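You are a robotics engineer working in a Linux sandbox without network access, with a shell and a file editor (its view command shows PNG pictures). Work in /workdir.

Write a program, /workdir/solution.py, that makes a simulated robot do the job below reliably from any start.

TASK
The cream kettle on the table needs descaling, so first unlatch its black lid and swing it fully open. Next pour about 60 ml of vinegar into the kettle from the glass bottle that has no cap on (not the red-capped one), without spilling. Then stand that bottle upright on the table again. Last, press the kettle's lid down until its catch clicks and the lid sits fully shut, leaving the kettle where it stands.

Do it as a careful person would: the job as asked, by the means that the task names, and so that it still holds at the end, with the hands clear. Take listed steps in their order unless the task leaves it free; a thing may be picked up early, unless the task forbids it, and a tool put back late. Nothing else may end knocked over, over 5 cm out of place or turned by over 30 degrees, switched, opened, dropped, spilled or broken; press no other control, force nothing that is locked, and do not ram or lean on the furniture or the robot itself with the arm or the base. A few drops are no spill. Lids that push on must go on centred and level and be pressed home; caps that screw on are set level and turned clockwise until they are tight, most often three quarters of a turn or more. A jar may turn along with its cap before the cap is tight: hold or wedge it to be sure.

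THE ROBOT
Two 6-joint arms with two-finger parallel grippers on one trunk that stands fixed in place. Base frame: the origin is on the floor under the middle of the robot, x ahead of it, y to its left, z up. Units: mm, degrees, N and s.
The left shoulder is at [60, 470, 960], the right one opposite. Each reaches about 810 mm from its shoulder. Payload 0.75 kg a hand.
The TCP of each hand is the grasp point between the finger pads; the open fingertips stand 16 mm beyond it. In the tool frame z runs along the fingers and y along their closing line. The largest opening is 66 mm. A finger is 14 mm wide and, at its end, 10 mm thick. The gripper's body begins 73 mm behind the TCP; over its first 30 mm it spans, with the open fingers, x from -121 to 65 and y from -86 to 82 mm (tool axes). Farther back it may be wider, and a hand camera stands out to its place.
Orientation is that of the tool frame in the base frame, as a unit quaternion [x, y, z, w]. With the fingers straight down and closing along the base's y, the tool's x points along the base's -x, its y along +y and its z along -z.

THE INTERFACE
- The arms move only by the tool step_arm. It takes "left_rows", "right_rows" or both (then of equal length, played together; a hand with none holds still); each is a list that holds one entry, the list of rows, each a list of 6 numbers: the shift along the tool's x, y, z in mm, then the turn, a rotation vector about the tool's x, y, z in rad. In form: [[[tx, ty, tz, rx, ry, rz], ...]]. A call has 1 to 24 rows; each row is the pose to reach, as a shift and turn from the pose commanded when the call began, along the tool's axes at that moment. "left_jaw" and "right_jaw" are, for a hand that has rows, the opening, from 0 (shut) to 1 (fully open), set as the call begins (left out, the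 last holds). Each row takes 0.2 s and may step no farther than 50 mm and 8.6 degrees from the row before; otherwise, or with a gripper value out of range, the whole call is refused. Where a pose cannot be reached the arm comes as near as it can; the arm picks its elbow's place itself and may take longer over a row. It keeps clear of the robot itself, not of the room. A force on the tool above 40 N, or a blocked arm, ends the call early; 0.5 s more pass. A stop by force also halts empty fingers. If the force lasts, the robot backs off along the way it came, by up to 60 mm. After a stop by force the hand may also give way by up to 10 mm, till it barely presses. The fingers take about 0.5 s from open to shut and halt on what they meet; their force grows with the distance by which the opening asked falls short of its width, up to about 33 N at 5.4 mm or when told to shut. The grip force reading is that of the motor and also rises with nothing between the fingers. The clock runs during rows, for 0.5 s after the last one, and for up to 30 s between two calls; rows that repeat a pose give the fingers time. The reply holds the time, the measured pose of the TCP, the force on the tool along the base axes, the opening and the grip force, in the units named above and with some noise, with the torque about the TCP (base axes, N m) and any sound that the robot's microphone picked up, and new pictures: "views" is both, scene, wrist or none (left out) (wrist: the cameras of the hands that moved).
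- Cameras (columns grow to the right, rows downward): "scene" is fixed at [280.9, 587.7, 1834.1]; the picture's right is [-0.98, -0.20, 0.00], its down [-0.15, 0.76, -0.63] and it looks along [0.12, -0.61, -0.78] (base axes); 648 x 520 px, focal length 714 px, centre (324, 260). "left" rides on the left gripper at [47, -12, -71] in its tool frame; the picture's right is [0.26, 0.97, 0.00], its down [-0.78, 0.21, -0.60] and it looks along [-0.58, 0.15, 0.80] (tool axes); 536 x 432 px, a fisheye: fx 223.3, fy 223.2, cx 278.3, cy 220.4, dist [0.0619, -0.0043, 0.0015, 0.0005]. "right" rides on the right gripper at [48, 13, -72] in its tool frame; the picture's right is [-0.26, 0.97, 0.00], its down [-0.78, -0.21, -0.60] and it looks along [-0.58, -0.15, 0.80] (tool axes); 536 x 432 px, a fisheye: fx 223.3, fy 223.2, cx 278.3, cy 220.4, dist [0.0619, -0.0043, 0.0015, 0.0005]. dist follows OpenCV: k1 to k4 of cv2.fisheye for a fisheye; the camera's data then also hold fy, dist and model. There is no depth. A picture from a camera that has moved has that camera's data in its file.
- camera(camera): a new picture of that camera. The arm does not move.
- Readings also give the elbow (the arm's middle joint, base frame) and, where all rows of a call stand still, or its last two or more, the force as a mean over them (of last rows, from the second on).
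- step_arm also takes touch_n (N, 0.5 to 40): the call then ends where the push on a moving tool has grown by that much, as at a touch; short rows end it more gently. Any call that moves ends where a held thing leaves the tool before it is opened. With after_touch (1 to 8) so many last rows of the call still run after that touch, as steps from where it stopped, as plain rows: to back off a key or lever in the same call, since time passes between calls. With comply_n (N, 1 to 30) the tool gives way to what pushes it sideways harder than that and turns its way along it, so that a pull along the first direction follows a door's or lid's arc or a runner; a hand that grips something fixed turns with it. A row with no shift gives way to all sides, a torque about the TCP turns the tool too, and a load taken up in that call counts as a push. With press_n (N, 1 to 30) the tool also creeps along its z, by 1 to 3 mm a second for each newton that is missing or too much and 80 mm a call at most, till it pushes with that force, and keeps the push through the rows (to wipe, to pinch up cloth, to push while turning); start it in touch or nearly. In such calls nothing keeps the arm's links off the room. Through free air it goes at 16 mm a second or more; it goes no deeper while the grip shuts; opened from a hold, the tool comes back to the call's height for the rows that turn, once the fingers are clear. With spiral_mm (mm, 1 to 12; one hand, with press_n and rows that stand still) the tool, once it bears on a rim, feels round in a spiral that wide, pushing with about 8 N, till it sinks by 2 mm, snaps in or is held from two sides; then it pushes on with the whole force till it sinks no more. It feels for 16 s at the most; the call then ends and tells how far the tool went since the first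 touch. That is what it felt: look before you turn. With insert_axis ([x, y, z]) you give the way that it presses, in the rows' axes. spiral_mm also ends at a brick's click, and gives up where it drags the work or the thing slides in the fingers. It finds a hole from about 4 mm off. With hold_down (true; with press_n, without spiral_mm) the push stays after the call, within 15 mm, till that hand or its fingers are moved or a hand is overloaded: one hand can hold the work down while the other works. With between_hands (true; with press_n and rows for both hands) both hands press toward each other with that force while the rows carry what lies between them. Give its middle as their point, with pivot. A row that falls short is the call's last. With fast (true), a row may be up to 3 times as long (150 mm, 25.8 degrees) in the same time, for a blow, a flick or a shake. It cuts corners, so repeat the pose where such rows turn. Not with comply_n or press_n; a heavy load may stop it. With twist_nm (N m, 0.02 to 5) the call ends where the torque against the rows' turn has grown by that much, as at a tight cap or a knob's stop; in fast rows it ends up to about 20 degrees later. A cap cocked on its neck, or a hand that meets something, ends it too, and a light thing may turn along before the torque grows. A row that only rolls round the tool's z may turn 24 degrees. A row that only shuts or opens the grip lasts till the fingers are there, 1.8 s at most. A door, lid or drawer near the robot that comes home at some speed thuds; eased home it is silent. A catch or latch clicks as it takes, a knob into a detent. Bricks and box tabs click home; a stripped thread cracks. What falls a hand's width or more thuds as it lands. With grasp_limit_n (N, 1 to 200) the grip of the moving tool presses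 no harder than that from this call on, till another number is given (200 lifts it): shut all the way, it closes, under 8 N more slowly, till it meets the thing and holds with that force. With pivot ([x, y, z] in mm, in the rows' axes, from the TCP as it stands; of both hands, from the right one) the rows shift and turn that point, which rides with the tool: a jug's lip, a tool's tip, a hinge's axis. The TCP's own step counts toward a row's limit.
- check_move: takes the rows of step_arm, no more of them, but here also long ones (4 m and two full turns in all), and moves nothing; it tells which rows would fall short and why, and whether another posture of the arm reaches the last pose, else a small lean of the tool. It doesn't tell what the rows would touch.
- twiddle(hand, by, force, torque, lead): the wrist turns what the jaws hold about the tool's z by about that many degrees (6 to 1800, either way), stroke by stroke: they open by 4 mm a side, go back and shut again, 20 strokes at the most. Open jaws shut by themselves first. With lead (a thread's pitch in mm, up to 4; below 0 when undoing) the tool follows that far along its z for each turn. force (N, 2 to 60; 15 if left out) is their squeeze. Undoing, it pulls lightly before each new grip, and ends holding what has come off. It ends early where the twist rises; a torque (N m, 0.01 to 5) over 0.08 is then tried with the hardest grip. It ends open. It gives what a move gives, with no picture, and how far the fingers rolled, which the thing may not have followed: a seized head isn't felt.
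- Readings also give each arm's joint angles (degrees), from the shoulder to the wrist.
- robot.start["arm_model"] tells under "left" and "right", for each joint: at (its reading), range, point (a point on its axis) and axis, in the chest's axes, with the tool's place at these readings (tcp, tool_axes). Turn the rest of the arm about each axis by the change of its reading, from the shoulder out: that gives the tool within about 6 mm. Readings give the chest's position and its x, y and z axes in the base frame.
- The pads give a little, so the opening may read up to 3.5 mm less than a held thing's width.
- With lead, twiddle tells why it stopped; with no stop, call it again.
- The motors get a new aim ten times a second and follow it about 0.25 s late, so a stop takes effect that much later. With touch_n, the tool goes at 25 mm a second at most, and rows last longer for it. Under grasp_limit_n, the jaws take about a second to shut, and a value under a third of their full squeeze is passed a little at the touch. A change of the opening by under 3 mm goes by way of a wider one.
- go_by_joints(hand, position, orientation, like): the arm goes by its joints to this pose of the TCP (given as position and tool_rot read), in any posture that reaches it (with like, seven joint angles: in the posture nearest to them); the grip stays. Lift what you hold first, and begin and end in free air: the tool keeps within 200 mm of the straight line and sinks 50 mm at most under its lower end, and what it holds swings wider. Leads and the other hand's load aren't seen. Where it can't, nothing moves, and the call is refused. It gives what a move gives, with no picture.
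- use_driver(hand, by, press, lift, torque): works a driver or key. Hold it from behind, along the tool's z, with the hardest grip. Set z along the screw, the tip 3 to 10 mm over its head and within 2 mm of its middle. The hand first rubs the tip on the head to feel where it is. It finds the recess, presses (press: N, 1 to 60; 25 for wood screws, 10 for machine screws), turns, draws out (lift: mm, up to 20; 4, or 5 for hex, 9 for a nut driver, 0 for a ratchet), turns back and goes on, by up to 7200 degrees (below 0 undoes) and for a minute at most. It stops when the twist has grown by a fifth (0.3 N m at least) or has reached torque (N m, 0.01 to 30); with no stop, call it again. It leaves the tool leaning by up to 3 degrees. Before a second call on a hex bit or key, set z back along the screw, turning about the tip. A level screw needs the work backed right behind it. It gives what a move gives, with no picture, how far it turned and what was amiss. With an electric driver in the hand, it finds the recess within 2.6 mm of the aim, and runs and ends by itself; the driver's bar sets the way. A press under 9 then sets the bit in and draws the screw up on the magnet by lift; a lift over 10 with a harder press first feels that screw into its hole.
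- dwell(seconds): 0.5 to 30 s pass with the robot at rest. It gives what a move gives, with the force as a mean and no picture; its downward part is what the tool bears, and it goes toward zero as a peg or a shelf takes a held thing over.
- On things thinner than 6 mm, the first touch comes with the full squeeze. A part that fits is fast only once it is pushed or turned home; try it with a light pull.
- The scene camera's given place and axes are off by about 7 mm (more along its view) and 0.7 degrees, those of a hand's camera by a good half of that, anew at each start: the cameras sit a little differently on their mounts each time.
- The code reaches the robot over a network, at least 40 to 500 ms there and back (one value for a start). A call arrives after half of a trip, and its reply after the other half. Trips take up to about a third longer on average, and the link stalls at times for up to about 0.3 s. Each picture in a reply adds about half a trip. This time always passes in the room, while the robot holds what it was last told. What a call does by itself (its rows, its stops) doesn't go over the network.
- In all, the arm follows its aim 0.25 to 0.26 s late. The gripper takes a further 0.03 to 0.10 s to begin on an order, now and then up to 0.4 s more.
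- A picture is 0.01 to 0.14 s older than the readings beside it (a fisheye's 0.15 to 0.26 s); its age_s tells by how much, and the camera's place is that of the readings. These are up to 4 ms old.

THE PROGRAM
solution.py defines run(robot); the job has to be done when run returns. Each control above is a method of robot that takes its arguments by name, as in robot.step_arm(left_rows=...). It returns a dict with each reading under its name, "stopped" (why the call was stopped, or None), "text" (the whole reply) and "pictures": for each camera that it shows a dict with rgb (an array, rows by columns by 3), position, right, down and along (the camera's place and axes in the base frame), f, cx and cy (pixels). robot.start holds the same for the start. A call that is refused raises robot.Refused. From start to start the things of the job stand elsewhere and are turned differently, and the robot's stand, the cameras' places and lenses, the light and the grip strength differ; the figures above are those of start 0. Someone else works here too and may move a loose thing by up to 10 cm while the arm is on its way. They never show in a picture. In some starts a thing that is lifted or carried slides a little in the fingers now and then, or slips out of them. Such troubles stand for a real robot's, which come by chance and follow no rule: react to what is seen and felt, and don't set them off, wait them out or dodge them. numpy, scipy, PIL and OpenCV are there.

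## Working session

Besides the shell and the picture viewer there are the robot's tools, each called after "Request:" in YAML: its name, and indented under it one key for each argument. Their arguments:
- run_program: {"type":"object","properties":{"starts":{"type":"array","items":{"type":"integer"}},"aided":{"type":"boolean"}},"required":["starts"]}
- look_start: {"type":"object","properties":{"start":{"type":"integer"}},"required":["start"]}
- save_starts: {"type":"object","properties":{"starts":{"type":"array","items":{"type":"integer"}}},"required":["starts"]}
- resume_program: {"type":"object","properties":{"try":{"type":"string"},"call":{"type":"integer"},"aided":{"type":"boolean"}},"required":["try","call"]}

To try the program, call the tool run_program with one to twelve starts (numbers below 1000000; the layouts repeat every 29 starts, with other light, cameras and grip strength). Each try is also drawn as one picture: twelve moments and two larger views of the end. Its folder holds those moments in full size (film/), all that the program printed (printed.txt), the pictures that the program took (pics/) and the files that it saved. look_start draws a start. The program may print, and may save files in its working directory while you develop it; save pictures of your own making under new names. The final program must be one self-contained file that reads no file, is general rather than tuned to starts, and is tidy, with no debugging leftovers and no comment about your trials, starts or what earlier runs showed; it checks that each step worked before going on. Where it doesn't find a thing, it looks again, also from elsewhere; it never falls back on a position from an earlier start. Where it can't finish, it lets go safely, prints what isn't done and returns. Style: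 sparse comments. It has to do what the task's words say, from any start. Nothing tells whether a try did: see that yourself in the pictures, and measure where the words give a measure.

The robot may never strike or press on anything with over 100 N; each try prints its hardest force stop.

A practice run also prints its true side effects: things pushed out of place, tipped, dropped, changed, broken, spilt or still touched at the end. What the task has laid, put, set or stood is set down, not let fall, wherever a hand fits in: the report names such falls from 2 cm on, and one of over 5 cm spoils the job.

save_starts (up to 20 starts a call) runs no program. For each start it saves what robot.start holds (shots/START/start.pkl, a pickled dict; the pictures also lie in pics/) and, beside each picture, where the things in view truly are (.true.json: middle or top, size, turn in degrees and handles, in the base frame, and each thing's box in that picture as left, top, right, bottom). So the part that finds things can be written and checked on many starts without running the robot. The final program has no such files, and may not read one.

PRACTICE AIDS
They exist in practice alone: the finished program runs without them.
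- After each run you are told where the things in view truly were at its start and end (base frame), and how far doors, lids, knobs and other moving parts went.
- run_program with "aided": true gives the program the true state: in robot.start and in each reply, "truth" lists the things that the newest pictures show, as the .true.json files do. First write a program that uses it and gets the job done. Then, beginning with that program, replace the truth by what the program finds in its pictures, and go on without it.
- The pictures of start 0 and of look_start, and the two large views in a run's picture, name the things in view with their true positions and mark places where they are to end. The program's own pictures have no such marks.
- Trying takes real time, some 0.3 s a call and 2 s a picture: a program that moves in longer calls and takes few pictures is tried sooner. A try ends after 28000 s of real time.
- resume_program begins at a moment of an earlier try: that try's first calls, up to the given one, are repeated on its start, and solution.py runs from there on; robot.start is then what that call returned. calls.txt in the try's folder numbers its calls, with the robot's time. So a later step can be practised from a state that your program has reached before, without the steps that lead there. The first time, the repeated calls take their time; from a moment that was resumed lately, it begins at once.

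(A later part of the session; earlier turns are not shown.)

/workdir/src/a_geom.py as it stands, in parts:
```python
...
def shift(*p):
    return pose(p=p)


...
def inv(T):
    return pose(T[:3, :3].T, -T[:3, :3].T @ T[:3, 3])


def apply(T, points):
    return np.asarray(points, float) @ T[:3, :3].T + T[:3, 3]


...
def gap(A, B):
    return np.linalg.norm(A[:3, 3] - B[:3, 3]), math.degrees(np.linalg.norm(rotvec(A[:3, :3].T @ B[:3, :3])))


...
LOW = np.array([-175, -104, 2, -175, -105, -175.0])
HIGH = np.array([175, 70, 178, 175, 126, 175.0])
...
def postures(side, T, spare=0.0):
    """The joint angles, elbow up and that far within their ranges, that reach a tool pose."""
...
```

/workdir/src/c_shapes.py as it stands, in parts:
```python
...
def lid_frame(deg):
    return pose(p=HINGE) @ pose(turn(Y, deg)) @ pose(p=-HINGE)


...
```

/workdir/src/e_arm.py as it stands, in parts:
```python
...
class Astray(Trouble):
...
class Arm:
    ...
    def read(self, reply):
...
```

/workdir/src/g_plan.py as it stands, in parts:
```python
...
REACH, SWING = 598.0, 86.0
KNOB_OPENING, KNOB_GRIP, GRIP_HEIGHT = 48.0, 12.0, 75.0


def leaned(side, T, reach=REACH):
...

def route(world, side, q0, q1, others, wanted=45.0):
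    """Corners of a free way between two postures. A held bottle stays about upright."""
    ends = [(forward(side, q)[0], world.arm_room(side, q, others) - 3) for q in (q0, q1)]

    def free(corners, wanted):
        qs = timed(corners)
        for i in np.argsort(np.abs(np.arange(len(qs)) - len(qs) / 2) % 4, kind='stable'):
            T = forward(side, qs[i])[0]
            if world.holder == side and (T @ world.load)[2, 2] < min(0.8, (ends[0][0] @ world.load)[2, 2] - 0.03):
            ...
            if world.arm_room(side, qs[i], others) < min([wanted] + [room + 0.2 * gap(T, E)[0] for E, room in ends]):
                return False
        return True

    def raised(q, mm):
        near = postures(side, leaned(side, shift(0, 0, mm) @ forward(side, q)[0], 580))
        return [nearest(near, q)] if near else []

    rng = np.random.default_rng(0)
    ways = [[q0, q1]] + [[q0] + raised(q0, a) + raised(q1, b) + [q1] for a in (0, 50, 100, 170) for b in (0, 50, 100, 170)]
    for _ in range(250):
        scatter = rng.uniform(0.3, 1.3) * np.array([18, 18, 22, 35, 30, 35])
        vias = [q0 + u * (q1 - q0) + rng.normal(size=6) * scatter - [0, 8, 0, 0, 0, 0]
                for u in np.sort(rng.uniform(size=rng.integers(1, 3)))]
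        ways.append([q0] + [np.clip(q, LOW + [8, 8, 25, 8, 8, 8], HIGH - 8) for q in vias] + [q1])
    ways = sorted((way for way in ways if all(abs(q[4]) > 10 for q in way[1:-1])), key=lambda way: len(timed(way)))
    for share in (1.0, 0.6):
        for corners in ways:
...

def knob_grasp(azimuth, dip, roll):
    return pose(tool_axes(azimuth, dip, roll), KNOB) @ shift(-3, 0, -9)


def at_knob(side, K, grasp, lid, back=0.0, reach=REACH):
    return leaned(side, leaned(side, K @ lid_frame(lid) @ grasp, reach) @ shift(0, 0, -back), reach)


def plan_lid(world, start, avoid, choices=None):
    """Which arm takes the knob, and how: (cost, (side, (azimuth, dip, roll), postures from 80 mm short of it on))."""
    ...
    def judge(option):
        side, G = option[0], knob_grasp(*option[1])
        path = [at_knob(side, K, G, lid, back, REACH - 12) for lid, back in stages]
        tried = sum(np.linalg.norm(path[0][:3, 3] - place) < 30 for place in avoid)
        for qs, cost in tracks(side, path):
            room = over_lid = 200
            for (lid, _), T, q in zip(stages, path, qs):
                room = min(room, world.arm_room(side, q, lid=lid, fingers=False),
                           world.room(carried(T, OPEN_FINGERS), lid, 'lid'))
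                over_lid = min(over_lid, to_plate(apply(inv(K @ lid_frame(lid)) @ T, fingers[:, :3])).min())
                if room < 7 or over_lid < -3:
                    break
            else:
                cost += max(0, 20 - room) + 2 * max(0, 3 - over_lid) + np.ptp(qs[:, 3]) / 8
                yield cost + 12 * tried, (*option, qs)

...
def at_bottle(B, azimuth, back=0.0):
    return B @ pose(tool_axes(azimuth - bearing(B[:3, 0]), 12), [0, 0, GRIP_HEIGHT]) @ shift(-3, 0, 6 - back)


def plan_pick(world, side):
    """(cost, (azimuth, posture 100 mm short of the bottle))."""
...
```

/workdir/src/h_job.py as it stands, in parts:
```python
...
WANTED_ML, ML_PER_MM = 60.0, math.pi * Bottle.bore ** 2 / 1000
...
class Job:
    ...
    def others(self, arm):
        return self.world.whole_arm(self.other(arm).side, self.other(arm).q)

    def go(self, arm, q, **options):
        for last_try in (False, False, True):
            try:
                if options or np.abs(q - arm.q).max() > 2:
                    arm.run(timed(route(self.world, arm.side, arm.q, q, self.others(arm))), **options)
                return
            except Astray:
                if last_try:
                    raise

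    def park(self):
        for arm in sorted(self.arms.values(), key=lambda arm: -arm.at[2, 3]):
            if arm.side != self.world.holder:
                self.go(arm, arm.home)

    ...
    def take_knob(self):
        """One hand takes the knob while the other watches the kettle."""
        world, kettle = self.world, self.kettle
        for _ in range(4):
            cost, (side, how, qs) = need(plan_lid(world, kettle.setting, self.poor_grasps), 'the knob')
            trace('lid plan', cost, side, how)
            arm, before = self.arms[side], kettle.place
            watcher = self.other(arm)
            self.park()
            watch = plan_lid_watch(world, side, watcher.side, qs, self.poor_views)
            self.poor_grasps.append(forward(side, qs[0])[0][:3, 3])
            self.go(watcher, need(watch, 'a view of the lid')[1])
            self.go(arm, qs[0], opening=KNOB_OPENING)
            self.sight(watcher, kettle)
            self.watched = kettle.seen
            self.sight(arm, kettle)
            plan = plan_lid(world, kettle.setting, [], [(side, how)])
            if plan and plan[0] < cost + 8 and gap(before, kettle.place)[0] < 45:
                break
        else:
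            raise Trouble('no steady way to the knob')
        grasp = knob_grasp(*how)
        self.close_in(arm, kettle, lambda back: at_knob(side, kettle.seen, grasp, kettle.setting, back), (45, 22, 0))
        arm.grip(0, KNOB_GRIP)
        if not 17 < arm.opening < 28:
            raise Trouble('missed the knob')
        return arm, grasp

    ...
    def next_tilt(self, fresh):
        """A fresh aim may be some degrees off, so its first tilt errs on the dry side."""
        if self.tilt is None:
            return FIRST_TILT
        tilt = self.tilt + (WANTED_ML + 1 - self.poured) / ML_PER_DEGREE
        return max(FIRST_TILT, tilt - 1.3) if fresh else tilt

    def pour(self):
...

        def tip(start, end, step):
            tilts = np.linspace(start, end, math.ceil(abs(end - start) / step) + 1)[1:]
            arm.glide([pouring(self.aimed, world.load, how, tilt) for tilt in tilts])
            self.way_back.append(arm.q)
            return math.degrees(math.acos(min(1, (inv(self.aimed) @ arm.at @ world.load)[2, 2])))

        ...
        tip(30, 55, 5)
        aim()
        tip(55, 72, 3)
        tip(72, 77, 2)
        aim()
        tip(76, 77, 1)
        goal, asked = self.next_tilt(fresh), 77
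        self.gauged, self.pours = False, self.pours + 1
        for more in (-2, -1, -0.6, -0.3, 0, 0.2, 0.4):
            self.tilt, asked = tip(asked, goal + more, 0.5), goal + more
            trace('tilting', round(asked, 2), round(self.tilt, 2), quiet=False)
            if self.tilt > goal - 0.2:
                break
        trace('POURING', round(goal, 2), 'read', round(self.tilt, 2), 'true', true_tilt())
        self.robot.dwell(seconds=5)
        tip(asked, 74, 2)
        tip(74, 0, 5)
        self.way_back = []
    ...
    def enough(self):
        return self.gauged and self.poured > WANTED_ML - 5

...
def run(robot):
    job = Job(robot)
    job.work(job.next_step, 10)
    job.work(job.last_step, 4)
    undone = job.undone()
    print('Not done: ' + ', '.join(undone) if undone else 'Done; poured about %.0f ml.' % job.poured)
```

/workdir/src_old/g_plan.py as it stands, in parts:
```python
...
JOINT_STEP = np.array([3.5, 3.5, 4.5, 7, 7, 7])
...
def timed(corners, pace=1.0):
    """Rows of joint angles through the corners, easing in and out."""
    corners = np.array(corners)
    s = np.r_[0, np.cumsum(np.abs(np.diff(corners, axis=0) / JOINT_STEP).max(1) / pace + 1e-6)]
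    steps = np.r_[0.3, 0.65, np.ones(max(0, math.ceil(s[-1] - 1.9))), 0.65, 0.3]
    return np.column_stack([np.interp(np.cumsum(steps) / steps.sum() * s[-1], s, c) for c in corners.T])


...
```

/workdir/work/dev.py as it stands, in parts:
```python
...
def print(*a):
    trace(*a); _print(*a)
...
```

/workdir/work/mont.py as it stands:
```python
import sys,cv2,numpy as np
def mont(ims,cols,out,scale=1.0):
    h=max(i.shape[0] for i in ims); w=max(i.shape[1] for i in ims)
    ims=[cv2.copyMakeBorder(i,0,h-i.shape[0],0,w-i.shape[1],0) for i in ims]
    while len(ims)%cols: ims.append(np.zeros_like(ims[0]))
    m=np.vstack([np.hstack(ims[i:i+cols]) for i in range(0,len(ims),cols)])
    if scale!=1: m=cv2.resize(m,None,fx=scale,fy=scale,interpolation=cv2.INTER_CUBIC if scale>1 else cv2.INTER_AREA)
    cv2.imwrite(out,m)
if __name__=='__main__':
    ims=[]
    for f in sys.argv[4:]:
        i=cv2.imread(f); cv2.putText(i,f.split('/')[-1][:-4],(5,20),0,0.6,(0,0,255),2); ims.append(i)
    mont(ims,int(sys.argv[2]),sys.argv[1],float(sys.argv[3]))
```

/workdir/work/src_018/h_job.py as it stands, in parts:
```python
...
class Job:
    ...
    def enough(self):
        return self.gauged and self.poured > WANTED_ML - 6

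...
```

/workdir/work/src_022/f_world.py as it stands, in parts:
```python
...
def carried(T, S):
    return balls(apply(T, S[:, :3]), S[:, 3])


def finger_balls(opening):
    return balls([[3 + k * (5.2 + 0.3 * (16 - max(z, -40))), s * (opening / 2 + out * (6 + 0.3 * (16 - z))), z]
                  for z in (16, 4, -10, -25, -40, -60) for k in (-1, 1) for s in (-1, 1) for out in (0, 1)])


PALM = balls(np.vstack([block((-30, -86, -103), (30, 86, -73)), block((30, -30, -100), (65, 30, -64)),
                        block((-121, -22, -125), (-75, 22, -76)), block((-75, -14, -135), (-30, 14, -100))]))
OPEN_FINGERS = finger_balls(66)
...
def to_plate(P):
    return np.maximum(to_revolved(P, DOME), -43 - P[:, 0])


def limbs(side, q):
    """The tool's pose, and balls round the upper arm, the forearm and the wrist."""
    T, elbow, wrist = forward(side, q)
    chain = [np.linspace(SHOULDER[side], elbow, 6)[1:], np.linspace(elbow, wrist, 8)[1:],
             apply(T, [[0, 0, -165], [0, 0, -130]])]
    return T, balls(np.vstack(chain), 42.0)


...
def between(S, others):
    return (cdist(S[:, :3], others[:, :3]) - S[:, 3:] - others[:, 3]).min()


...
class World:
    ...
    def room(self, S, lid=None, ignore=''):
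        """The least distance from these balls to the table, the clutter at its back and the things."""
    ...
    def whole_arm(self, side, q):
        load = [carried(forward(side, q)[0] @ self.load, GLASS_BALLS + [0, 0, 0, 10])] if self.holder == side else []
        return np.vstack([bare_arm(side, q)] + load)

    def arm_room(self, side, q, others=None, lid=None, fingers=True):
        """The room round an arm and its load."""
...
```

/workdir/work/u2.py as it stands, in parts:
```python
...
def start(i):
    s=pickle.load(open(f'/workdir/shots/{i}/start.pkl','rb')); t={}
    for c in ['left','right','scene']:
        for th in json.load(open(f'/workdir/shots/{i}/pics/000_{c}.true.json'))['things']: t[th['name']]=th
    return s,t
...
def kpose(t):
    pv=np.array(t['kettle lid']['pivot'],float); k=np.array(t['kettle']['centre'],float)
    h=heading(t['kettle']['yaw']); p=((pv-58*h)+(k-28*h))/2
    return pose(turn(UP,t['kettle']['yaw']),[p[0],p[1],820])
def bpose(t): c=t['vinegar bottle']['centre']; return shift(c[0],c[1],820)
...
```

View /workdir/work/v4.jpg

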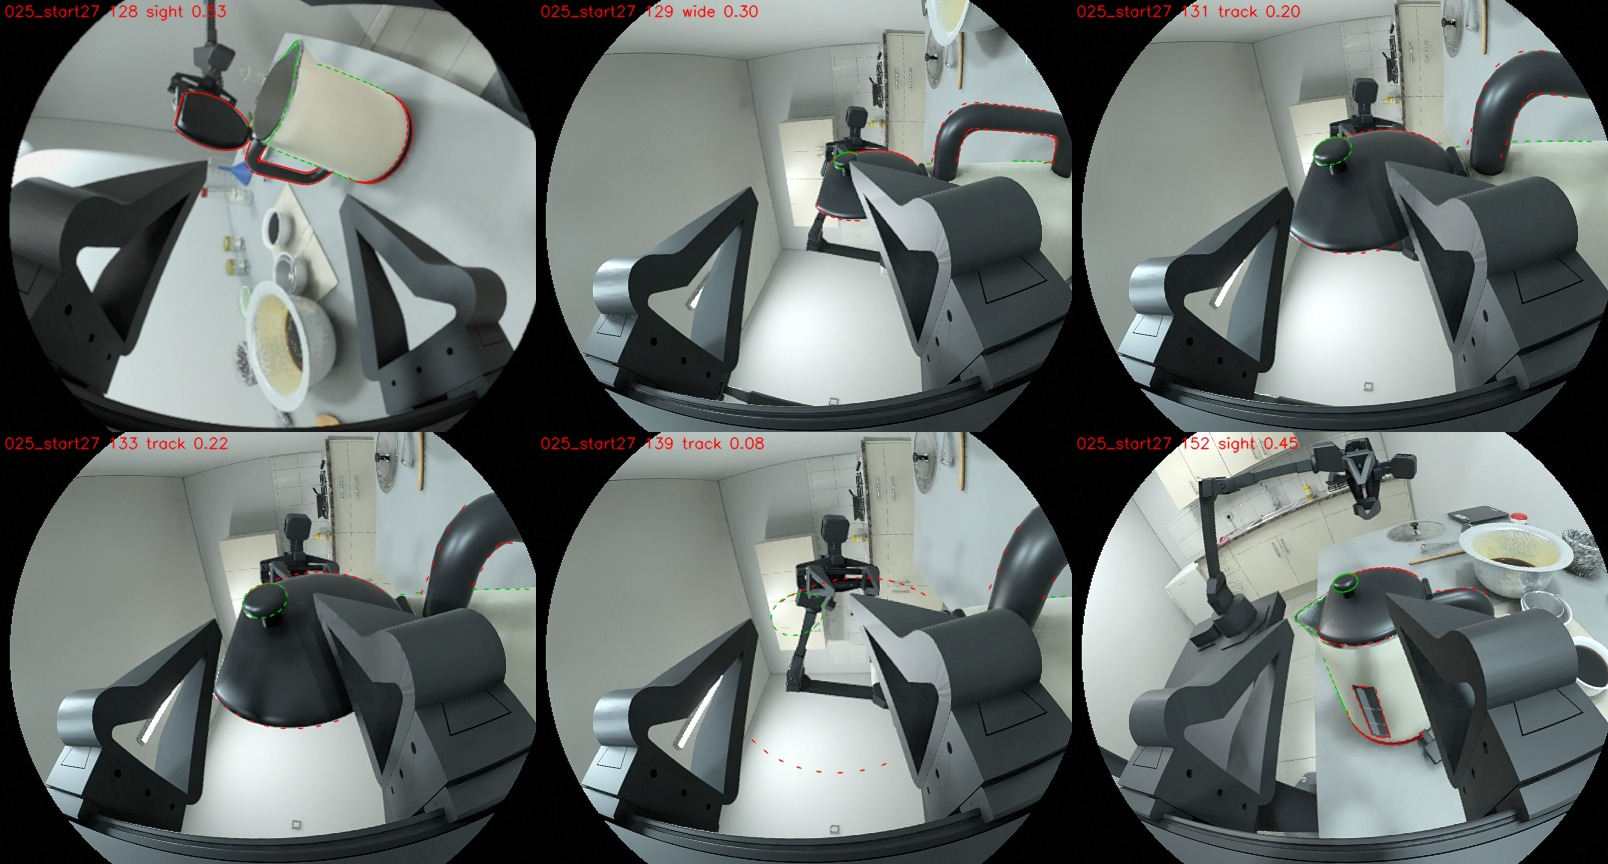

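```bash
cd /workdir/work; cat > t_x.py <<'E'
from u2 import *
for roll in (0,180):
  for az in (0,90,180):
    print(roll,az,[(d,round(to_plate(apply(knob_grasp(az,d,roll),finger_balls(26)[:,:3])).min(),1),round(to_plate(apply(knob_grasp(az,d,roll),finger_balls(48)[:,:3])).min(),1)) for d in (15,20,25,30,40,50,60,70,80,90)])
home=np.array([0,-19.2,90.9,0,108.9,0.])
class R:
    def __init__(s,st): s.start=st
s,t=start(10); J=Job(R(s)); W=J.world; W.kettle.place=kpose(t); W.bottle.place=bpose(t); W.kettle.setting=82
q=np.array([42,12,165,30,-77,2.]); o=W.whole_arm('left',home)
T,links=limbs('right',q); print(T[:3,3],W.arm_room('right',q,o), between(carried(T,PALM),links[:11])+15, W.room(links),W.room(carried(T,PALM)),W.room(carried(T,OPEN_FINGERS)))
for mm in (20,50,100,170): print(mm,postures('right',shift(0,0,mm)@T))
t0=time.time()
try: print(np.round(route(W,'right',q,home,o)))
except Trouble as e: print(e)
print(time.time()-t0)
E
python3 t_x.py; grep -n "run right" ../runs/025_start10/trace.txt | sed -n 18,32p | cut -c1-200
```

```text
0 0 [(15, np.float64(4.7), np.float64(11.6)), (20, np.float64(4.4), np.float64(11.7)), (25, np.float64(4.2), np.float64(11.8)), (30, np.float64(4.1), np.float64(11.9)), (40, np.float64(4.3), np.float64(12.4)), (50, np.float64(5.0), np.float64(13.1)), (60, np.float64(6.0), np.float64(12.7)), (70, np.float64(6.7), np.float64(12.1)), (80, np.float64(5.5), np.float64(11.7)), (90, np.float64(4.6), np.float64(11.6))]
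0 90 [(15, np.float64(4.3), np.float64(4.3)), (20, np.float64(4.2), np.float64(4.2)), (25, np.float64(3.8), np.float64(3.8)), (30, np.float64(3.5), np.float64(3.5)), (40, np.float64(3.0), np.float64(3.0)), (50, np.float64(2.8), np.float64(2.8)), (60, np.float64(2.8), np.float64(2.8)), (70, np.float64(3.1), np.float64(3.1)), (80, np.float64(3.7), np.float64(3.7)), (90, np.float64(4.5), np.float64(4.5))]
0 180 [(15, np.float64(3.9), np.float64(10.8)), (20, np.float64(4.9), np.float64(11.1)), (25, np.float64(5.6), np.float64(11.3)), (30, np.float64(6.4), np.float64(11.6)), (40, np.float64(6.7), np.float64(12.4)), (50, np.float64(5.6), np.float64(13.5)), (60, np.float64(4.7), np.float64(12.9)), (70, np.float64(4.1), np.float64(12.2)), (80, np.float64(4.1), np.float64(11.8)), (90, np.float64(4.6), np.float64(11.6))]
180 0 [(15, np.float64(4.7), np.float64(11.6)), (20, np.float64(4.4), np.float64(11.7)), (25, np.float64(4.2), np.float64(11.8)), (30, np.float64(4.1), np.float64(11.9)), (40, np.float64(4.3), np.float64(12.4)), (50, np.float64(5.0), np.float64(13.1)), (60, np.float64(6.0), np.float64(12.7)), (70, np.float64(6.7), np.float64(12.1)), (80, np.float64(5.5), np.float64(11.7)), (90, np.float64(4.6), np.float64(11.6))]
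180 90 [(15, np.float64(4.3), np.float64(4.3)), (20, np.float64(4.2), np.float64(4.2)), (25, np.float64(3.8), np.float64(3.8)), (30, np.float64(3.5), np.float64(3.5)), (40, np.float64(3.0), np.float64(3.0)), (50, np.float64(2.8), np.float64(2.8)), (60, np.float64(2.8), np.float64(2.8)), (70, np.float64(3.1), np.float64(3.1)), (80, np.float64(3.7), np.float64(3.7)), (90, np.float64(4.5), np.float64(4.5))]
180 180 [(15, np.float64(3.9), np.float64(10.8)), (20, np.float64(4.9), np.float64(11.1)), (25, np.float64(5.6), np.float64(11.3)), (30, np.float64(6.4), np.float64(11.6)), (40, np.float64(6.7), np.float64(12.4)), (50, np.float64(5.6), np.float64(13.5)), (60, np.float64(4.7), np.float64(12.9)), (70, np.float64(4.1), np.float64(12.2)), (80, np.float64(4.1), np.float64(11.8)), (90, np.float64(4.6), np.float64(11.6))]
[ 353.82830835 -336.55022783  905.28468692] 31.209741529417215 48.571401326279315 58.063912844543665 31.209741529417215 42.67637557904335
20 [array([ 42.        ,   3.57017908, 165.24384459,  31.23907037, -69.95188833,  -2.34635976])]
50 [array([  42.        ,   -8.49424176,  164.55416146, -145.45633874,   59.22477361,  169.9957805 ]), array([ 42.        ,  -8.49424176, 164.55416146,  34.54366126, -59.22477361, -10.0042195 ])]
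100 [array([  42.        ,  -24.78355727,  160.8766129 , -135.19070741,   43.73218676,  153.72969394]), array([ 42.        , -24.78355727, 160.8766129 ,  44.80929259, -43.73218676, -26.27030606])]
170 [array([  42.        ,  -37.9753954 ,  151.97543504, -110.55231267,   31.35245308,  123.10290553]), array([ 42.        , -37.9753954 , 151.97543504,  69.44768733, -31.35245308, -56.89709447])]
[[ 42.  12. 165.  30. -77.   2.]
 [ 56.  -9. 151.  49. -12. -60.]
 [  0. -19.  91.   0. 109.   0.]]
1.1896514892578125
50:#38 110s run right 1 at [ 385.9  -38.5 1100.8] err [-0.  -0.5  0.1] q [ 54.   2. 102. -16.  12. -57.] trim [-0.2  0.1 -0.   0.4 -0.1 -0.1] F [4.3 6.8 4.5] open 22.6
55:#43 121s run right 4 at [ 371.5  -58.2 1109.1] err [ 1.7 -0.  -3.8] q [ 54.  -3. 106. -14.  14. -59.] trim [-0.1 -0.1  0.   0.1 -0.2  0.3] F [10.2 12.1  0.6] open 56.3
58:#45 124s run right 3 at [ 350.8  -83.1 1121.9] err [-0.7 -0.7 -2.7] q [ 55.  -9. 110. -14.  17. -59.] trim [-0.1 -0.1 -0.1  0.3 -0.3  0.1] F [10.2 10.6  1.9] open 56.3
59:#46 125s run right 1 at [ 343.9  -90.7 1124.7] err [-1.2 -0.7 -1.7] q [ 55. -11. 111. -15.  18. -58.] trim [-0.2 -0.1 -0.3  1.  -0.3 -0.5] F [ 9.2 10.4  1.5] open 56.3
62:#49 135s run right 18 at [ 300.4 -469.6 1159.4] err [-0.3  0.6  1.1] q [ -1. -20.  91.   1. 108.  -1.] trim [ 0.1  0.1 -0.4  0.5 -0.1  0.1] F [ 1.4  1.1 -8.5] open 56.3
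69:#53 170s run right 13 at [ 354.  -425.5 1018.7] err [2.2 1.2 2.2] q [-22. -22. 135.  57.  66.  -4.] trim [-0.1  0.1 -0.1  0.4 -0.1 -0. ] F [10.6 -4.7  2.2] open 65.9
71:#56 182s run right 36 at [ 342.3 -342.1  918.3] err [ 1.6 -2.2  0.8] q [ 44.   3. 167.  34. -70.  -6.] trim [ 0.2  0.2 -0.1  0.4 -0.3  0.2] F [-1.2 -3.5  3. ] open 65.9
73:#58 185s run right 2 at [ 377.9 -331.6  914.6] err [1.5 0.1 2.4] q [ 37.   7. 161.  26. -67.  -2.] trim [ 0.2  0.5  0.   0.2 -0.6  0.5] F [-7.4 -4.2  5.9] open 65.9
75:#60 187s run right 2 at [ 400.3 -326.7  907.2] err [ 0.4 -0.7  0.4] q [ 34.  11. 157.  23. -66.  -1.] trim [ 0.2  0.5  0.1  0.  -0.5  0.6] F [-9.5 -3.7  5.7] open 65.9
77:#62 189s run right 2 at [ 414.9 -322.5  903. ] err [ 0.3  0.8 -0.2] q [ 33.  13. 154.  22. -66.  -1.] trim [ 0.   0.6  0.2 -0.2 -0.7  0.7] F [-8.3 -2.   6.2] open 65.9
79:#64 192s run right 2 at [ 425.7 -320.2  897.3] err [-0.8  0.2 -0.9] q [ 31.  16. 152.  19. -66.  -0.] trim [ 0.2  0.6  0.1  0.2 -0.8  0.6] F [-7.5 -1.7  9.1] open 65.9
81:#66 195s run right 2 at [ 438.3 -317.5  895.8] err [ 0.3  0.5 -0.3] q [ 30.  17. 149.  18. -66.  -1.] trim [ 0.3  0.5  0.1  0.5 -0.7  0.5] F [-8.5 -2.5  6. ] open 65.9
84:#70 202s run right 9 at [ 439.4 -319.4  959.4] err [-0.3 -1.9 -6. ] q [ 30.   1. 148.  24. -49.  -8.] trim [ 0.3 -0.5  0.   0.2 -1.   0.4] F [  0.5  -1.3 -18.4] open 56.2
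88:#72 216s run right 17 at [ 396.5 -140.5 1060.6] err [-5.7  1.6  3.4] q [ 26.   1. 121. -78. -50.  58.] trim [ 0.1 -0.1 -0.   0.8 -0.8 -0.1] F [0.5 0.7 2.3] open 56.2
123:#91 341s run right 18 at [ 187.1   45.8 1187.3] err [-5.7  1.8 -4.9] q [  67.   -2.   98. -106.  -25.  103.] trim [-0.2 -0.2 -0.1  1.  -0.7 -0.3] F [ 1.8 -0.7  1.9] open 56.1
```

```bash
cd /workdir; python3 - <<'E'
p='src/g_plan.py'; s=open(p).read()
old=s[s.index("    rng = np.random.default_rng(0)\n    ways"):s.index("def knob_grasp(")]
new='''    def explored(wanted):
        """Grow ways out from both ends till two of them meet, then cut their corners."""
        trees = [[q0]], [[q1]]
        for i in range(700):
            goal = np.clip(rng.normal(q0 + rng.uniform() * (q1 - q0), 2 * SCATTER), *limits)
            way = min(trees[i % 2], key=lambda way: np.abs((goal - way[-1]) / JOINT_STEP).max())
            q = way[-1] + (goal - way[-1]) / max(1, np.abs((goal - way[-1]) / JOINT_STEP).max() / 4)
            if abs(q[4]) > 10 and free([way[-1], q], wanted):
                trees[i % 2].append(way + [q])
                rest = min(trees[1 - i % 2], key=lambda way: np.abs((q - way[-1]) / JOINT_STEP).max())
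                if free([q, rest[-1]], wanted):
                    left, corners = (way + [q] + rest[::-1])[::-1 if i % 2 else 1], [q0]
                    while len(left) > 1:
                        left = left[next((k for k in range(len(left) - 1, 1, -1) if free([left[0], left[k]], wanted)), 1):]
                        corners.append(left[0])
                    return corners

    rng, limits = np.random.default_rng(0), (LOW + [8, 8, 25, 8, 8, 8], HIGH - 8)
    ways = [[q0, q1]] + [[q0] + raised(q0, a) + raised(q1, b) + [q1] for a in (0, 50, 100, 170) for b in (0, 50, 100, 170)]
    for _ in range(250):
        scatter = rng.uniform(0.3, 1.3) * SCATTER
        vias = [q0 + u * (q1 - q0) + rng.normal(size=6) * scatter - [0, 8, 0, 0, 0, 0]
                for u in np.sort(rng.uniform(size=rng.integers(1, 3)))]
        ways.append([q0] + [np.clip(q, *limits) for q in vias] + [q1])
    ways = sorted((way for way in ways if all(abs(q[4]) > 10 for q in way[1:-1])), key=lambda way: len(timed(way)))
    for wanted in (45, 27, 15):
        corners = next((way for way in ways if free(way, wanted)), None) or wanted < 45 and explored(wanted)
        if corners:
            return corners
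    raise Astray('no free way for the %s arm' % side)


'''
s=s.replace(old,new).replace("def route(world, side, q0, q1, others, wanted=45.0):","def route(world, side, q0, q1, others):")
s=s.replace("KNOB_OPENING, KNOB_GRIP, GRIP_HEIGHT = 48.0, 12.0, 75.0\n","KNOB_OPENING, KNOB_GRIP, GRIP_HEIGHT = 48.0, 12.0, 75.0\nSCATTER = np.array([18, 18, 22, 35, 30, 35])\n")
open(p,'w').write(s)
p='src/h_job.py'; s=open(p).read()
old=s[s.index("    def go(self"):s.index("    def park(self")]
new='''    def go(self, arm, q, **options):
        for last_try in (False, False, True):
            if not options and np.abs(q - arm.q).max() < 2:
                return
            qs = timed(route(self.world, arm.side, arm.q, q, self.others(arm)))
            with contextlib.suppress(() if last_try else Astray):
                return arm.run(qs, **options)

'''
s=s.replace(old,new)
open(p,'w').write(s)
E
cd work; cat > t_x.py <<'E'
from u2 import *
home=np.array([0,-19.2,90.9,0,108.9,0.])
class R:
    def __init__(s,st): s.start=st
s,t=start(10); J=Job(R(s)); W=J.world; W.kettle.place=kpose(t); W.bottle.place=bpose(t); W.kettle.setting=82
o=W.whole_arm('left',home); rng=np.random.default_rng(1)
for k in range(12):
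    q=np.array([42,12,165,30,-77,2.])+rng.normal(size=6)*1.5; t0=time.time()
    try: r=route(W,'right',q,home,o); print(len(r),len(timed(r)),min(W.arm_room('right',p,o) for p in timed(r)).round(),end=' ')
    except Trouble as e: print(e)
    print(round(time.time()-t0,1))
az,q=plan_pick(W,'right')[1]; W.holder,W.load='right',inv(at_bottle(np.eye(4),az))
t0=time.time()
try: r=route(W,'right',np.array([26,1,121,-78,-50,58.]),np.array([85,33,67,96,-43,-87.]),o); print(np.round(r),len(timed(r)))
except Trouble as e: print(e)
print(time.time()-t0)
E
python3 t_x.py; cat > t_lid3.py <<'E'
from u2 import *
class R:
    def __init__(s,st): s.start=st
s,t=start(0); J=Job(R(s)); W=J.world
for i in map(int,sys.argv[1:]):
    s,t=start(i); W.kettle.place=K=kpose(t); W.bottle.place=bpose(t); out=[]
    for st in (0,82):
        W.kettle.setting=st; t0=time.time(); c,(side,how,qs)=plan_lid(W,st,[]); G=knob_grasp(*how)
        ol=[to_plate(apply(inv(K@lid_frame(a))@at_knob(side,K,G,a,0,REACH-12),finger_balls(48)[:,:3])).min() for a in (0,82)]
        ln=[gap(K@lid_frame(a)@G,at_knob(side,K,G,a,0,REACH-12))[1] for a in (0,82)]
        out+=['| %.0f'%c,side,how,'over',np.round(ol,1),'lean',np.round(ln),'q3 %.0f q5 %.0f t %.0f'%(qs[:,2].min(),np.abs(qs[:,4]).min(),time.time()-t0)]
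    print(i,*out,flush=True)
E
(python3 t_lid3.py $(seq 0 14) > o1.txt & python3 t_lid3.py $(seq 15 28) > o2.txt; wait); cat o1.txt o2.txt
```

```text
3 33 23.0 1.6
3 33 26.0 1.8
5 36 28.0 3.7
3 41 27.0 2.0
3 41 29.0 1.7
3 33 32.0 1.5
3 41 33.0 1.5
3 32 28.0 1.1
3 33 23.0 1.7
3 33 33.0 2.2
4 35 27.0 2.5
4 39 30.0 2.5
[[ 26.   1. 121. -78. -50.  58.]
 [ 46. -22. 119. -70. -39.  39.]
 [ 76.   8.  90.   5. -19.  21.]
 [ 85.  33.  67.  96. -43. -87.]] 35
2.6246206760406494
0 | 16 left (90, 15, 180) over [4.3 3.9] lean [0. 3.] q3 41 q5 63 t 8 | 16 left (90, 15, 180) over [4.3 3.9] lean [0. 3.] q3 41 q5 63 t 6
1 | 10 left (90, 30, 180) over [3.5 3.5] lean [0. 0.] q3 88 q5 42 t 9 | 9 left (80, 30, 180) over [3.5 3.5] lean [0. 0.] q3 84 q5 28 t 7
2 | 17 left (0, 70, 0) over [12.1 12.1] lean [0. 0.] q3 41 q5 98 t 7 | 17 left (0, 80, 0) over [11.7 11.7] lean [0. 0.] q3 41 q5 96 t 6
3 | 11 left (110, 40, 180) over [3. 3.] lean [0. 0.] q3 44 q5 88 t 8 | 11 left (110, 40, 180) over [3. 3.] lean [0. 0.] q3 48 q5 88 t 9
4 | 13 left (300, 20, 180) over [4.2 4.2] lean [0. 0.] q3 60 q5 20 t 11 | 13 left (300, 25, 180) over [3.8 3.8] lean [0. 0.] q3 58 q5 20 t 8
5 | 12 left (110, 40, 180) over [3. 3.] lean [0. 0.] q3 93 q5 47 t 8 | 11 left (110, 40, 180) over [3. 3.] lean [0. 0.] q3 93 q5 47 t 8
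6 | 10 left (90, 20, 180) over [4.2 4.2] lean [0. 0.] q3 84 q5 48 t 13 | 9 left (90, 30, 180) over [3.5 3.5] lean [0. 0.] q3 68 q5 45 t 9
7 | 10 left (90, 25, 180) over [3.8 3.8] lean [0. 0.] q3 76 q5 23 t 9 | 10 left (90, 25, 180) over [3.8 3.8] lean [0. 0.] q3 77 q5 23 t 9
8 | 15 right (90, 20, 180) over [4.2 4.2] lean [0. 0.] q3 53 q5 39 t 11 | 15 right (90, 20, 180) over [4.2 4.2] lean [0. 0.] q3 53 q5 39 t 10
9 | 14 left (120, 70, 180) over [3.1 3.1] lean [0. 0.] q3 41 q5 91 t 9 | 13 left (120, 70, 180) over [3.1 3.1] lean [0. 0.] q3 41 q5 91 t 9
10 | 18 right (60, 15, 180) over [4.7 4.7] lean [0. 0.] q3 71 q5 20 t 10 | 17 right (60, 15, 180) over [4.7 4.7] lean [0. 0.] q3 71 q5 23 t 6
11 | 16 right (250, 20, 180) over [4.2 4.2] lean [0. 0.] q3 66 q5 25 t 8 | 16 right (250, 20, 180) over [4.2 4.2] lean [0. 0.] q3 66 q5 25 t 7
12 | 10 left (90, 20, 180) over [4.2 4.2] lean [0. 0.] q3 75 q5 53 t 8 | 9 left (90, 25, 180) over [3.8 3.8] lean [0. 0.] q3 66 q5 51 t 7
13 | 10 left (90, 20, 180) over [4.2 4.2] lean [0. 0.] q3 66 q5 56 t 9 | 10 left (90, 20, 180) over [4.2 4.2] lean [0. 0.] q3 67 q5 56 t 9
14 | 15 left (160, 80, 180) over [7.4 7.4] lean [0. 0.] q3 41 q5 77 t 6 | 14 left (150, 70, 0) over [5.5 5.5] lean [0. 0.] q3 41 q5 84 t 6
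15 | 19 right (90, 15, 180) over [4.3 4.3] lean [0. 0.] q3 45 q5 27 t 9 | 18 right (90, 15, 180) over [4.3 4.3] lean [0. 0.] q3 45 q5 27 t 5
16 | 14 left (90, 15, 180) over [4.3 4.3] lean [0. 0.] q3 71 q5 77 t 12 | 12 left (90, 15, 180) over [4.3 4.3] lean [0. 0.] q3 71 q5 77 t 10
17 | 16 left (210, 70, 180) over [5.5 5.5] lean [0. 0.] q3 41 q5 89 t 8 | 15 left (210, 70, 180) over [5.5 5.5] lean [0. 0.] q3 41 q5 89 t 6
18 | 10 right (90, 25, 180) over [3.8 3.8] lean [0. 0.] q3 67 q5 32 t 8 | 10 right (90, 25, 180) over [3.8 3.8] lean [0. 0.] q3 68 q5 32 t 8
19 | 17 left (310, 20, 180) over [4.2 4.2] lean [0. 0.] q3 42 q5 33 t 10 | 16 left (310, 25, 180) over [3.8 3.8] lean [0. 0.] q3 41 q5 34 t 8
20 | 11 left (270, 40, 180) over [3. 3.] lean [0. 0.] q3 41 q5 80 t 11 | 10 left (80, 40, 180) over [3. 3.] lean [0. 0.] q3 41 q5 70 t 10
21 | 14 left (110, 70, 180) over [3.1 3.1] lean [0. 0.] q3 41 q5 86 t 10 | 13 left (110, 70, 180) over [3.1 3.1] lean [0. 0.] q3 41 q5 86 t 8
22 | 14 right (70, 15, 180) over [4.1 4.4] lean [1. 0.] q3 41 q5 32 t 11 | 13 right (70, 20, 180) over [3.9 4.2] lean [3. 0.] q3 41 q5 28 t 9
23 | 15 left (110, 40, 180) over [3. 3.] lean [0. 0.] q3 100 q5 34 t 9 | 14 left (110, 40, 180) over [3. 3.] lean [0. 0.] q3 100 q5 34 t 8
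24 | 16 right (100, 25, 180) over [3.8 3.8] lean [0. 0.] q3 47 q5 23 t 10 | 16 right (100, 25, 180) over [3.8 3.8] lean [0. 0.] q3 47 q5 23 t 9
25 | 10 left (270, 25, 180) over [3.8 3.8] lean [0. 0.] q3 88 q5 29 t 8 | 10 left (270, 25, 180) over [3.8 3.8] lean [0. 0.] q3 89 q5 29 t 6
26 | 19 right (100, 30, 180) over [3.5 3.5] lean [0. 0.] q3 59 q5 24 t 7 | 17 right (110, 40, 180) over [3.1 3. ] lean [0. 0.] q3 41 q5 49 t 6
27 | 20 right (90, 15, 180) over [4.3 3.6] lean [0. 6.] q3 41 q5 29 t 5 | 20 right (90, 15, 180) over [4.3 3.6] lean [0. 6.] q3 41 q5 29 t 5
28 | 17 left (200, 80, 180) over [7.4 7.4] lean [0. 0.] q3 41 q5 65 t 10 | 16 left (310, 40, 180) over [3. 3.] lean [0. 0.] q3 41 q5 29 t 9
```

```bash
cd /workdir; for d in runs/025_start*; do echo $d; grep -E "tilting|POURING" $d/trace.txt | awk '/tilting/{printf "%.2f>%+.2f ", $4, $5-$4} /POURING/{printf " goal %s => %+.2f\n",$4,$6-$4}'; done
```

```text
runs/025_start10
81.70>-0.59 82.70>+0.23 83.10>-0.09 83.40>+0.03 83.70>+0.36  goal 83.7 => +0.36
83.25>+0.03 84.25>+0.07 84.65>+0.44  goal 85.25 => -0.16
runs/025_start15
81.70>+0.16 82.70>+0.24 83.10>+0.31 83.40>-0.16 83.70>-0.17  goal 83.7 => -0.17
84.27>+0.15 85.27>+0.03 85.67>+0.29 85.97>+0.31  goal 86.27 => +0.01
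84.93>-0.05 85.93>-0.16 86.33>+0.36 86.63>-0.07 86.93>+0.29  goal 86.93 => +0.29
runs/025_start23
81.70>-0.02 82.70>+0.26 83.10>-0.04 83.40>+0.03 83.70>+0.05  goal 83.7 => +0.05
83.72>+0.44 84.72>+0.02 85.12>-0.06 85.42>+0.12  goal 85.72 => -0.18
85.32>-0.10 86.32>-0.35 86.72>+0.24 87.02>+0.02 87.32>+0.25  goal 87.32 => +0.25
85.59>+0.02 86.59>-0.24 86.99>-0.26 87.29>-0.01 87.59>+0.41  goal 87.59 => +0.41
86.86>-0.06 87.86>+0.07 88.26>+0.29 88.56>-0.18 88.86>+0.14  goal 88.86 => +0.14
runs/025_start24
81.70>-0.20 82.70>+0.14 83.10>+0.17 83.40>-0.02 83.70>-0.30 83.90>-0.09  goal 83.7 => +0.11
83.06>+0.17 84.06>+0.05 84.46>+0.03 84.76>+0.03 85.06>+0.10  goal 85.06 => +0.10
runs/025_start25
81.70>+0.07 82.70>+0.13 83.10>-0.20 83.40>-0.10 83.70>-0.06  goal 83.7 => -0.06
82.33>+0.18 83.33>+0.15 83.73>+0.23 84.03>+0.09 84.33>-0.37 84.53>-0.08  goal 84.33 => +0.12
runs/025_start26
81.70>+0.23 82.70>+0.02 83.10>-0.38 83.40>-0.12 83.70>+0.51  goal 83.7 => +0.51
84.80>-0.24 85.80>+0.14 86.20>+0.14 86.50>-0.01 86.80>+0.00  goal 86.8 => +0.00
runs/025_start27
81.70>-0.14 82.70>-0.21 83.10>+0.58  goal 83.7 => -0.02
```

```bash
cd /workdir; python3 - <<'E'
p='src/h_job.py'; s=open(p).read()
def rep(a,b):
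    global s
    assert s.count(a)==1,(s.count(a),a); s=s.replace(a,b)
rep("        grasp = knob_grasp(*how)\n","        # The open lid falls at a nudge, so the fingers keep farther from it.\n        grasp = shift(0, 0, 2.5 * (kettle.setting > 40)) @ knob_grasp(*how)\n")
rep("(WANTED_ML + 1 - self.poured)","(WANTED_ML + 0.5 - self.poured)")
rep("        def tip(start, end, step):","        def tip(start, end, step, **options):")
rep("for tilt in tilts])\n            self.way_back.append","for tilt in tilts], **options)\n            self.way_back.append")
rep('''        for more in (-2, -1, -0.6, -0.3, 0, 0.2, 0.4):
            self.tilt, asked = tip(asked, goal + more, 0.5), goal + more''','''        for more in (-2.5, -1.5, *np.arange(-0.9, 1, 0.25)):
            self.tilt, asked = tip(asked, goal + more, 0.5, learn=0.5 * (more < -2)), goal + more''')
rep("self.poured > WANTED_ML - 5","self.poured > WANTED_ML - 6")
open(p,'w').write(s)
p='src/g_plan.py'; s=open(p).read()
rep("+ np.ptp(qs[:, 3]) / 8","+ np.ptp(qs[:, 3]) / 8 + max(0, 50 - qs[:, 2].min()) / 3")
open(p,'w').write(s)
E
work/build.sh
```

```text
(no output)
```

Request:
run_program:
  starts: [52,44,56,39]
  aided: true

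```text
start 52: the program ran to its end; ended at 772 s after 236 calls; force stops 0; side effects: none; picture: runs/028_start52/film.png
truly, at the start (base frame, mm): kettle lid middle [438.0, 121.0, 1019.0], turned to -0.0 degrees (shut 0.0, open 82.0); vinegar bottle middle [366.0, -150.0, 911.0], turned -83.0 degrees; kettle middle [419.0, 101.0, 918.0], turned -132.0 degrees; lid middle [400.0, -300.0, 828.0], turned -90.0 degrees; kettle switch middle [331.0, 148.0, 842.0], turned to -0.0 degrees (shut 0.0, open 14.0)
truly, at the end (base frame, mm): kettle lid middle [445.0, 123.0, 1019.0], turned to -0.0 degrees (shut 0.0, open 82.0); vinegar bottle middle [368.0, -149.0, 911.0], turned -83.0 degrees; kettle middle [424.0, 104.0, 918.0], turned -138.0 degrees; lid middle [400.0, -300.0, 828.0], turned -90.0 degrees
truly, parts that move: kettle lid turns from 0 (shut) to 82 (open) degrees: -0 at the start, -0 to 82 on the way, -0 at the end; kettle switch turns from 0 (shut) to 14 (open) degrees: -0 at the start, -0 to -0 on the way, 0 at the end; right table drawer slides from 0 (shut) to 320 (open) mm: 0 at the start, 0 to 0 on the way, 0 at the end; left table drawer slides from 0 (shut) to 320 (open) mm: 0 at the start, 0 to 0 on the way, 0 at the end
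Done; poured about 56 ml.

start 44: the program ran to its end; ended at 562 s after 222 calls; force stops 0; side effects: none; picture: runs/028_start44/film.png
truly, at the start (base frame, mm): kettle lid middle [476.0, 104.0, 1019.0], turned to -0.0 degrees (shut 0.0, open 82.0); vinegar bottle middle [558.0, -151.0, 911.0], turned 161.0 degrees; kettle middle [484.0, 77.0, 918.0], turned -71.0 degrees; work table top [780.0, 100.0, 820.0], turned -90.0 degrees; lid middle [500.0, -400.0, 828.0], turned -90.0 degrees
truly, at the end (base frame, mm): kettle lid middle [474.0, 105.0, 1019.0], turned to -0.0 degrees (shut 0.0, open 82.0); vinegar bottle middle [558.0, -150.0, 911.0], turned 163.0 degrees; kettle middle [483.0, 79.0, 918.0], turned -72.0 degrees; work table top [780.0, 100.0, 820.0], turned -90.0 degrees; lid middle [500.0, -400.0, 828.0], turned -90.0 degrees
truly, parts that move: kettle lid turns from 0 (shut) to 82 (open) degrees: -0 at the start, -0 to 82 on the way, -0 at the end; left table drawer slides from 0 (shut) to 320 (open) mm: 0 at the start, 0 to 0 on the way, 0 at the end; kettle switch turns from 0 (shut) to 14 (open) degrees: -0 at the start, -0 to -0 on the way, 0 at the end; right table drawer slides from 0 (shut) to 320 (open) mm: 0 at the start, 0 to 0 on the way, 0 at the end
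Done; poured about 65 ml.

start 56: the program ran to its end; ended at 762 s after 215 calls; force stops 0; side effects: none; picture: runs/028_start56/film.png
truly, at the start (base frame, mm): kettle lid middle [465.0, 97.0, 1019.0], turned to -0.0 degrees (shut 0.0, open 82.0); vinegar bottle middle [495.0, -214.0, 911.0], turned -97.0 degrees; kettle middle [493.0, 90.0, 918.0], turned -13.0 degrees; lid middle [450.0, -350.0, 828.0], turned -90.0 degrees
truly, at the end (base frame, mm): kettle lid middle [469.0, 97.0, 1019.0], turned to -0.0 degrees (shut 0.0, open 82.0); vinegar bottle middle [495.0, -215.0, 911.0], turned -110.0 degrees; kettle middle [496.0, 91.0, 918.0], turned -12.0 degrees; lid middle [450.0, -350.0, 828.0], turned -90.0 degrees
truly, parts that move: kettle lid turns from 0 (shut) to 82 (open) degrees: -0 at the start, -0 to 82 on the way, -0 at the end; left table drawer slides from 0 (shut) to 320 (open) mm: 0 at the start, 0 to 0 on the way, 0 at the end; kettle switch turns from 0 (shut) to 14 (open) degrees: -0 at the start, -0 to -0 on the way, 0 at the end; right table drawer slides from 0 (shut) to 320 (open) mm: 0 at the start, 0 to 0 on the way, 0 at the end
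Trouble: the right hand cannot see the kettle
Trouble: the right hand cannot see the kettle
Trouble: the right hand cannot see the kettle
Done; poured about 67 ml.

start 39: the program ran to its end; ended at 688 s after 272 calls; force stops 0; side effects: none; picture: runs/028_start39/film.png
truly, at the start (base frame, mm): kettle lid middle [359.0, 25.0, 1019.0], turned to -0.0 degrees (shut 0.0, open 82.0); vinegar bottle middle [434.0, -323.0, 911.0], turned -67.0 degrees; kettle middle [373.0, 1.0, 918.0], turned -58.0 degrees; lid middle [350.0, -350.0, 828.0], turned -90.0 degrees
truly, at the end (base frame, mm): kettle lid middle [360.0, 22.0, 1019.0], turned to -0.0 degrees (shut 0.0, open 82.0); vinegar bottle middle [441.0, -323.0, 911.0], turned -75.0 degrees; kettle middle [374.0, -2.0, 918.0], turned -60.0 degrees; work table top [630.0, 150.0, 820.0], turned -90.0 degrees; lid middle [350.0, -350.0, 828.0], turned -90.0 degrees
truly, parts that move: kettle lid turns from 0 (shut) to 82 (open) degrees: -0 at the start, -0 to 82 on the way, -0 at the end; kettle switch turns from 0 (shut) to 14 (open) degrees: -0 at the start, -0 to -0 on the way, 0 at the end
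Done; poured about 62 ml.
```

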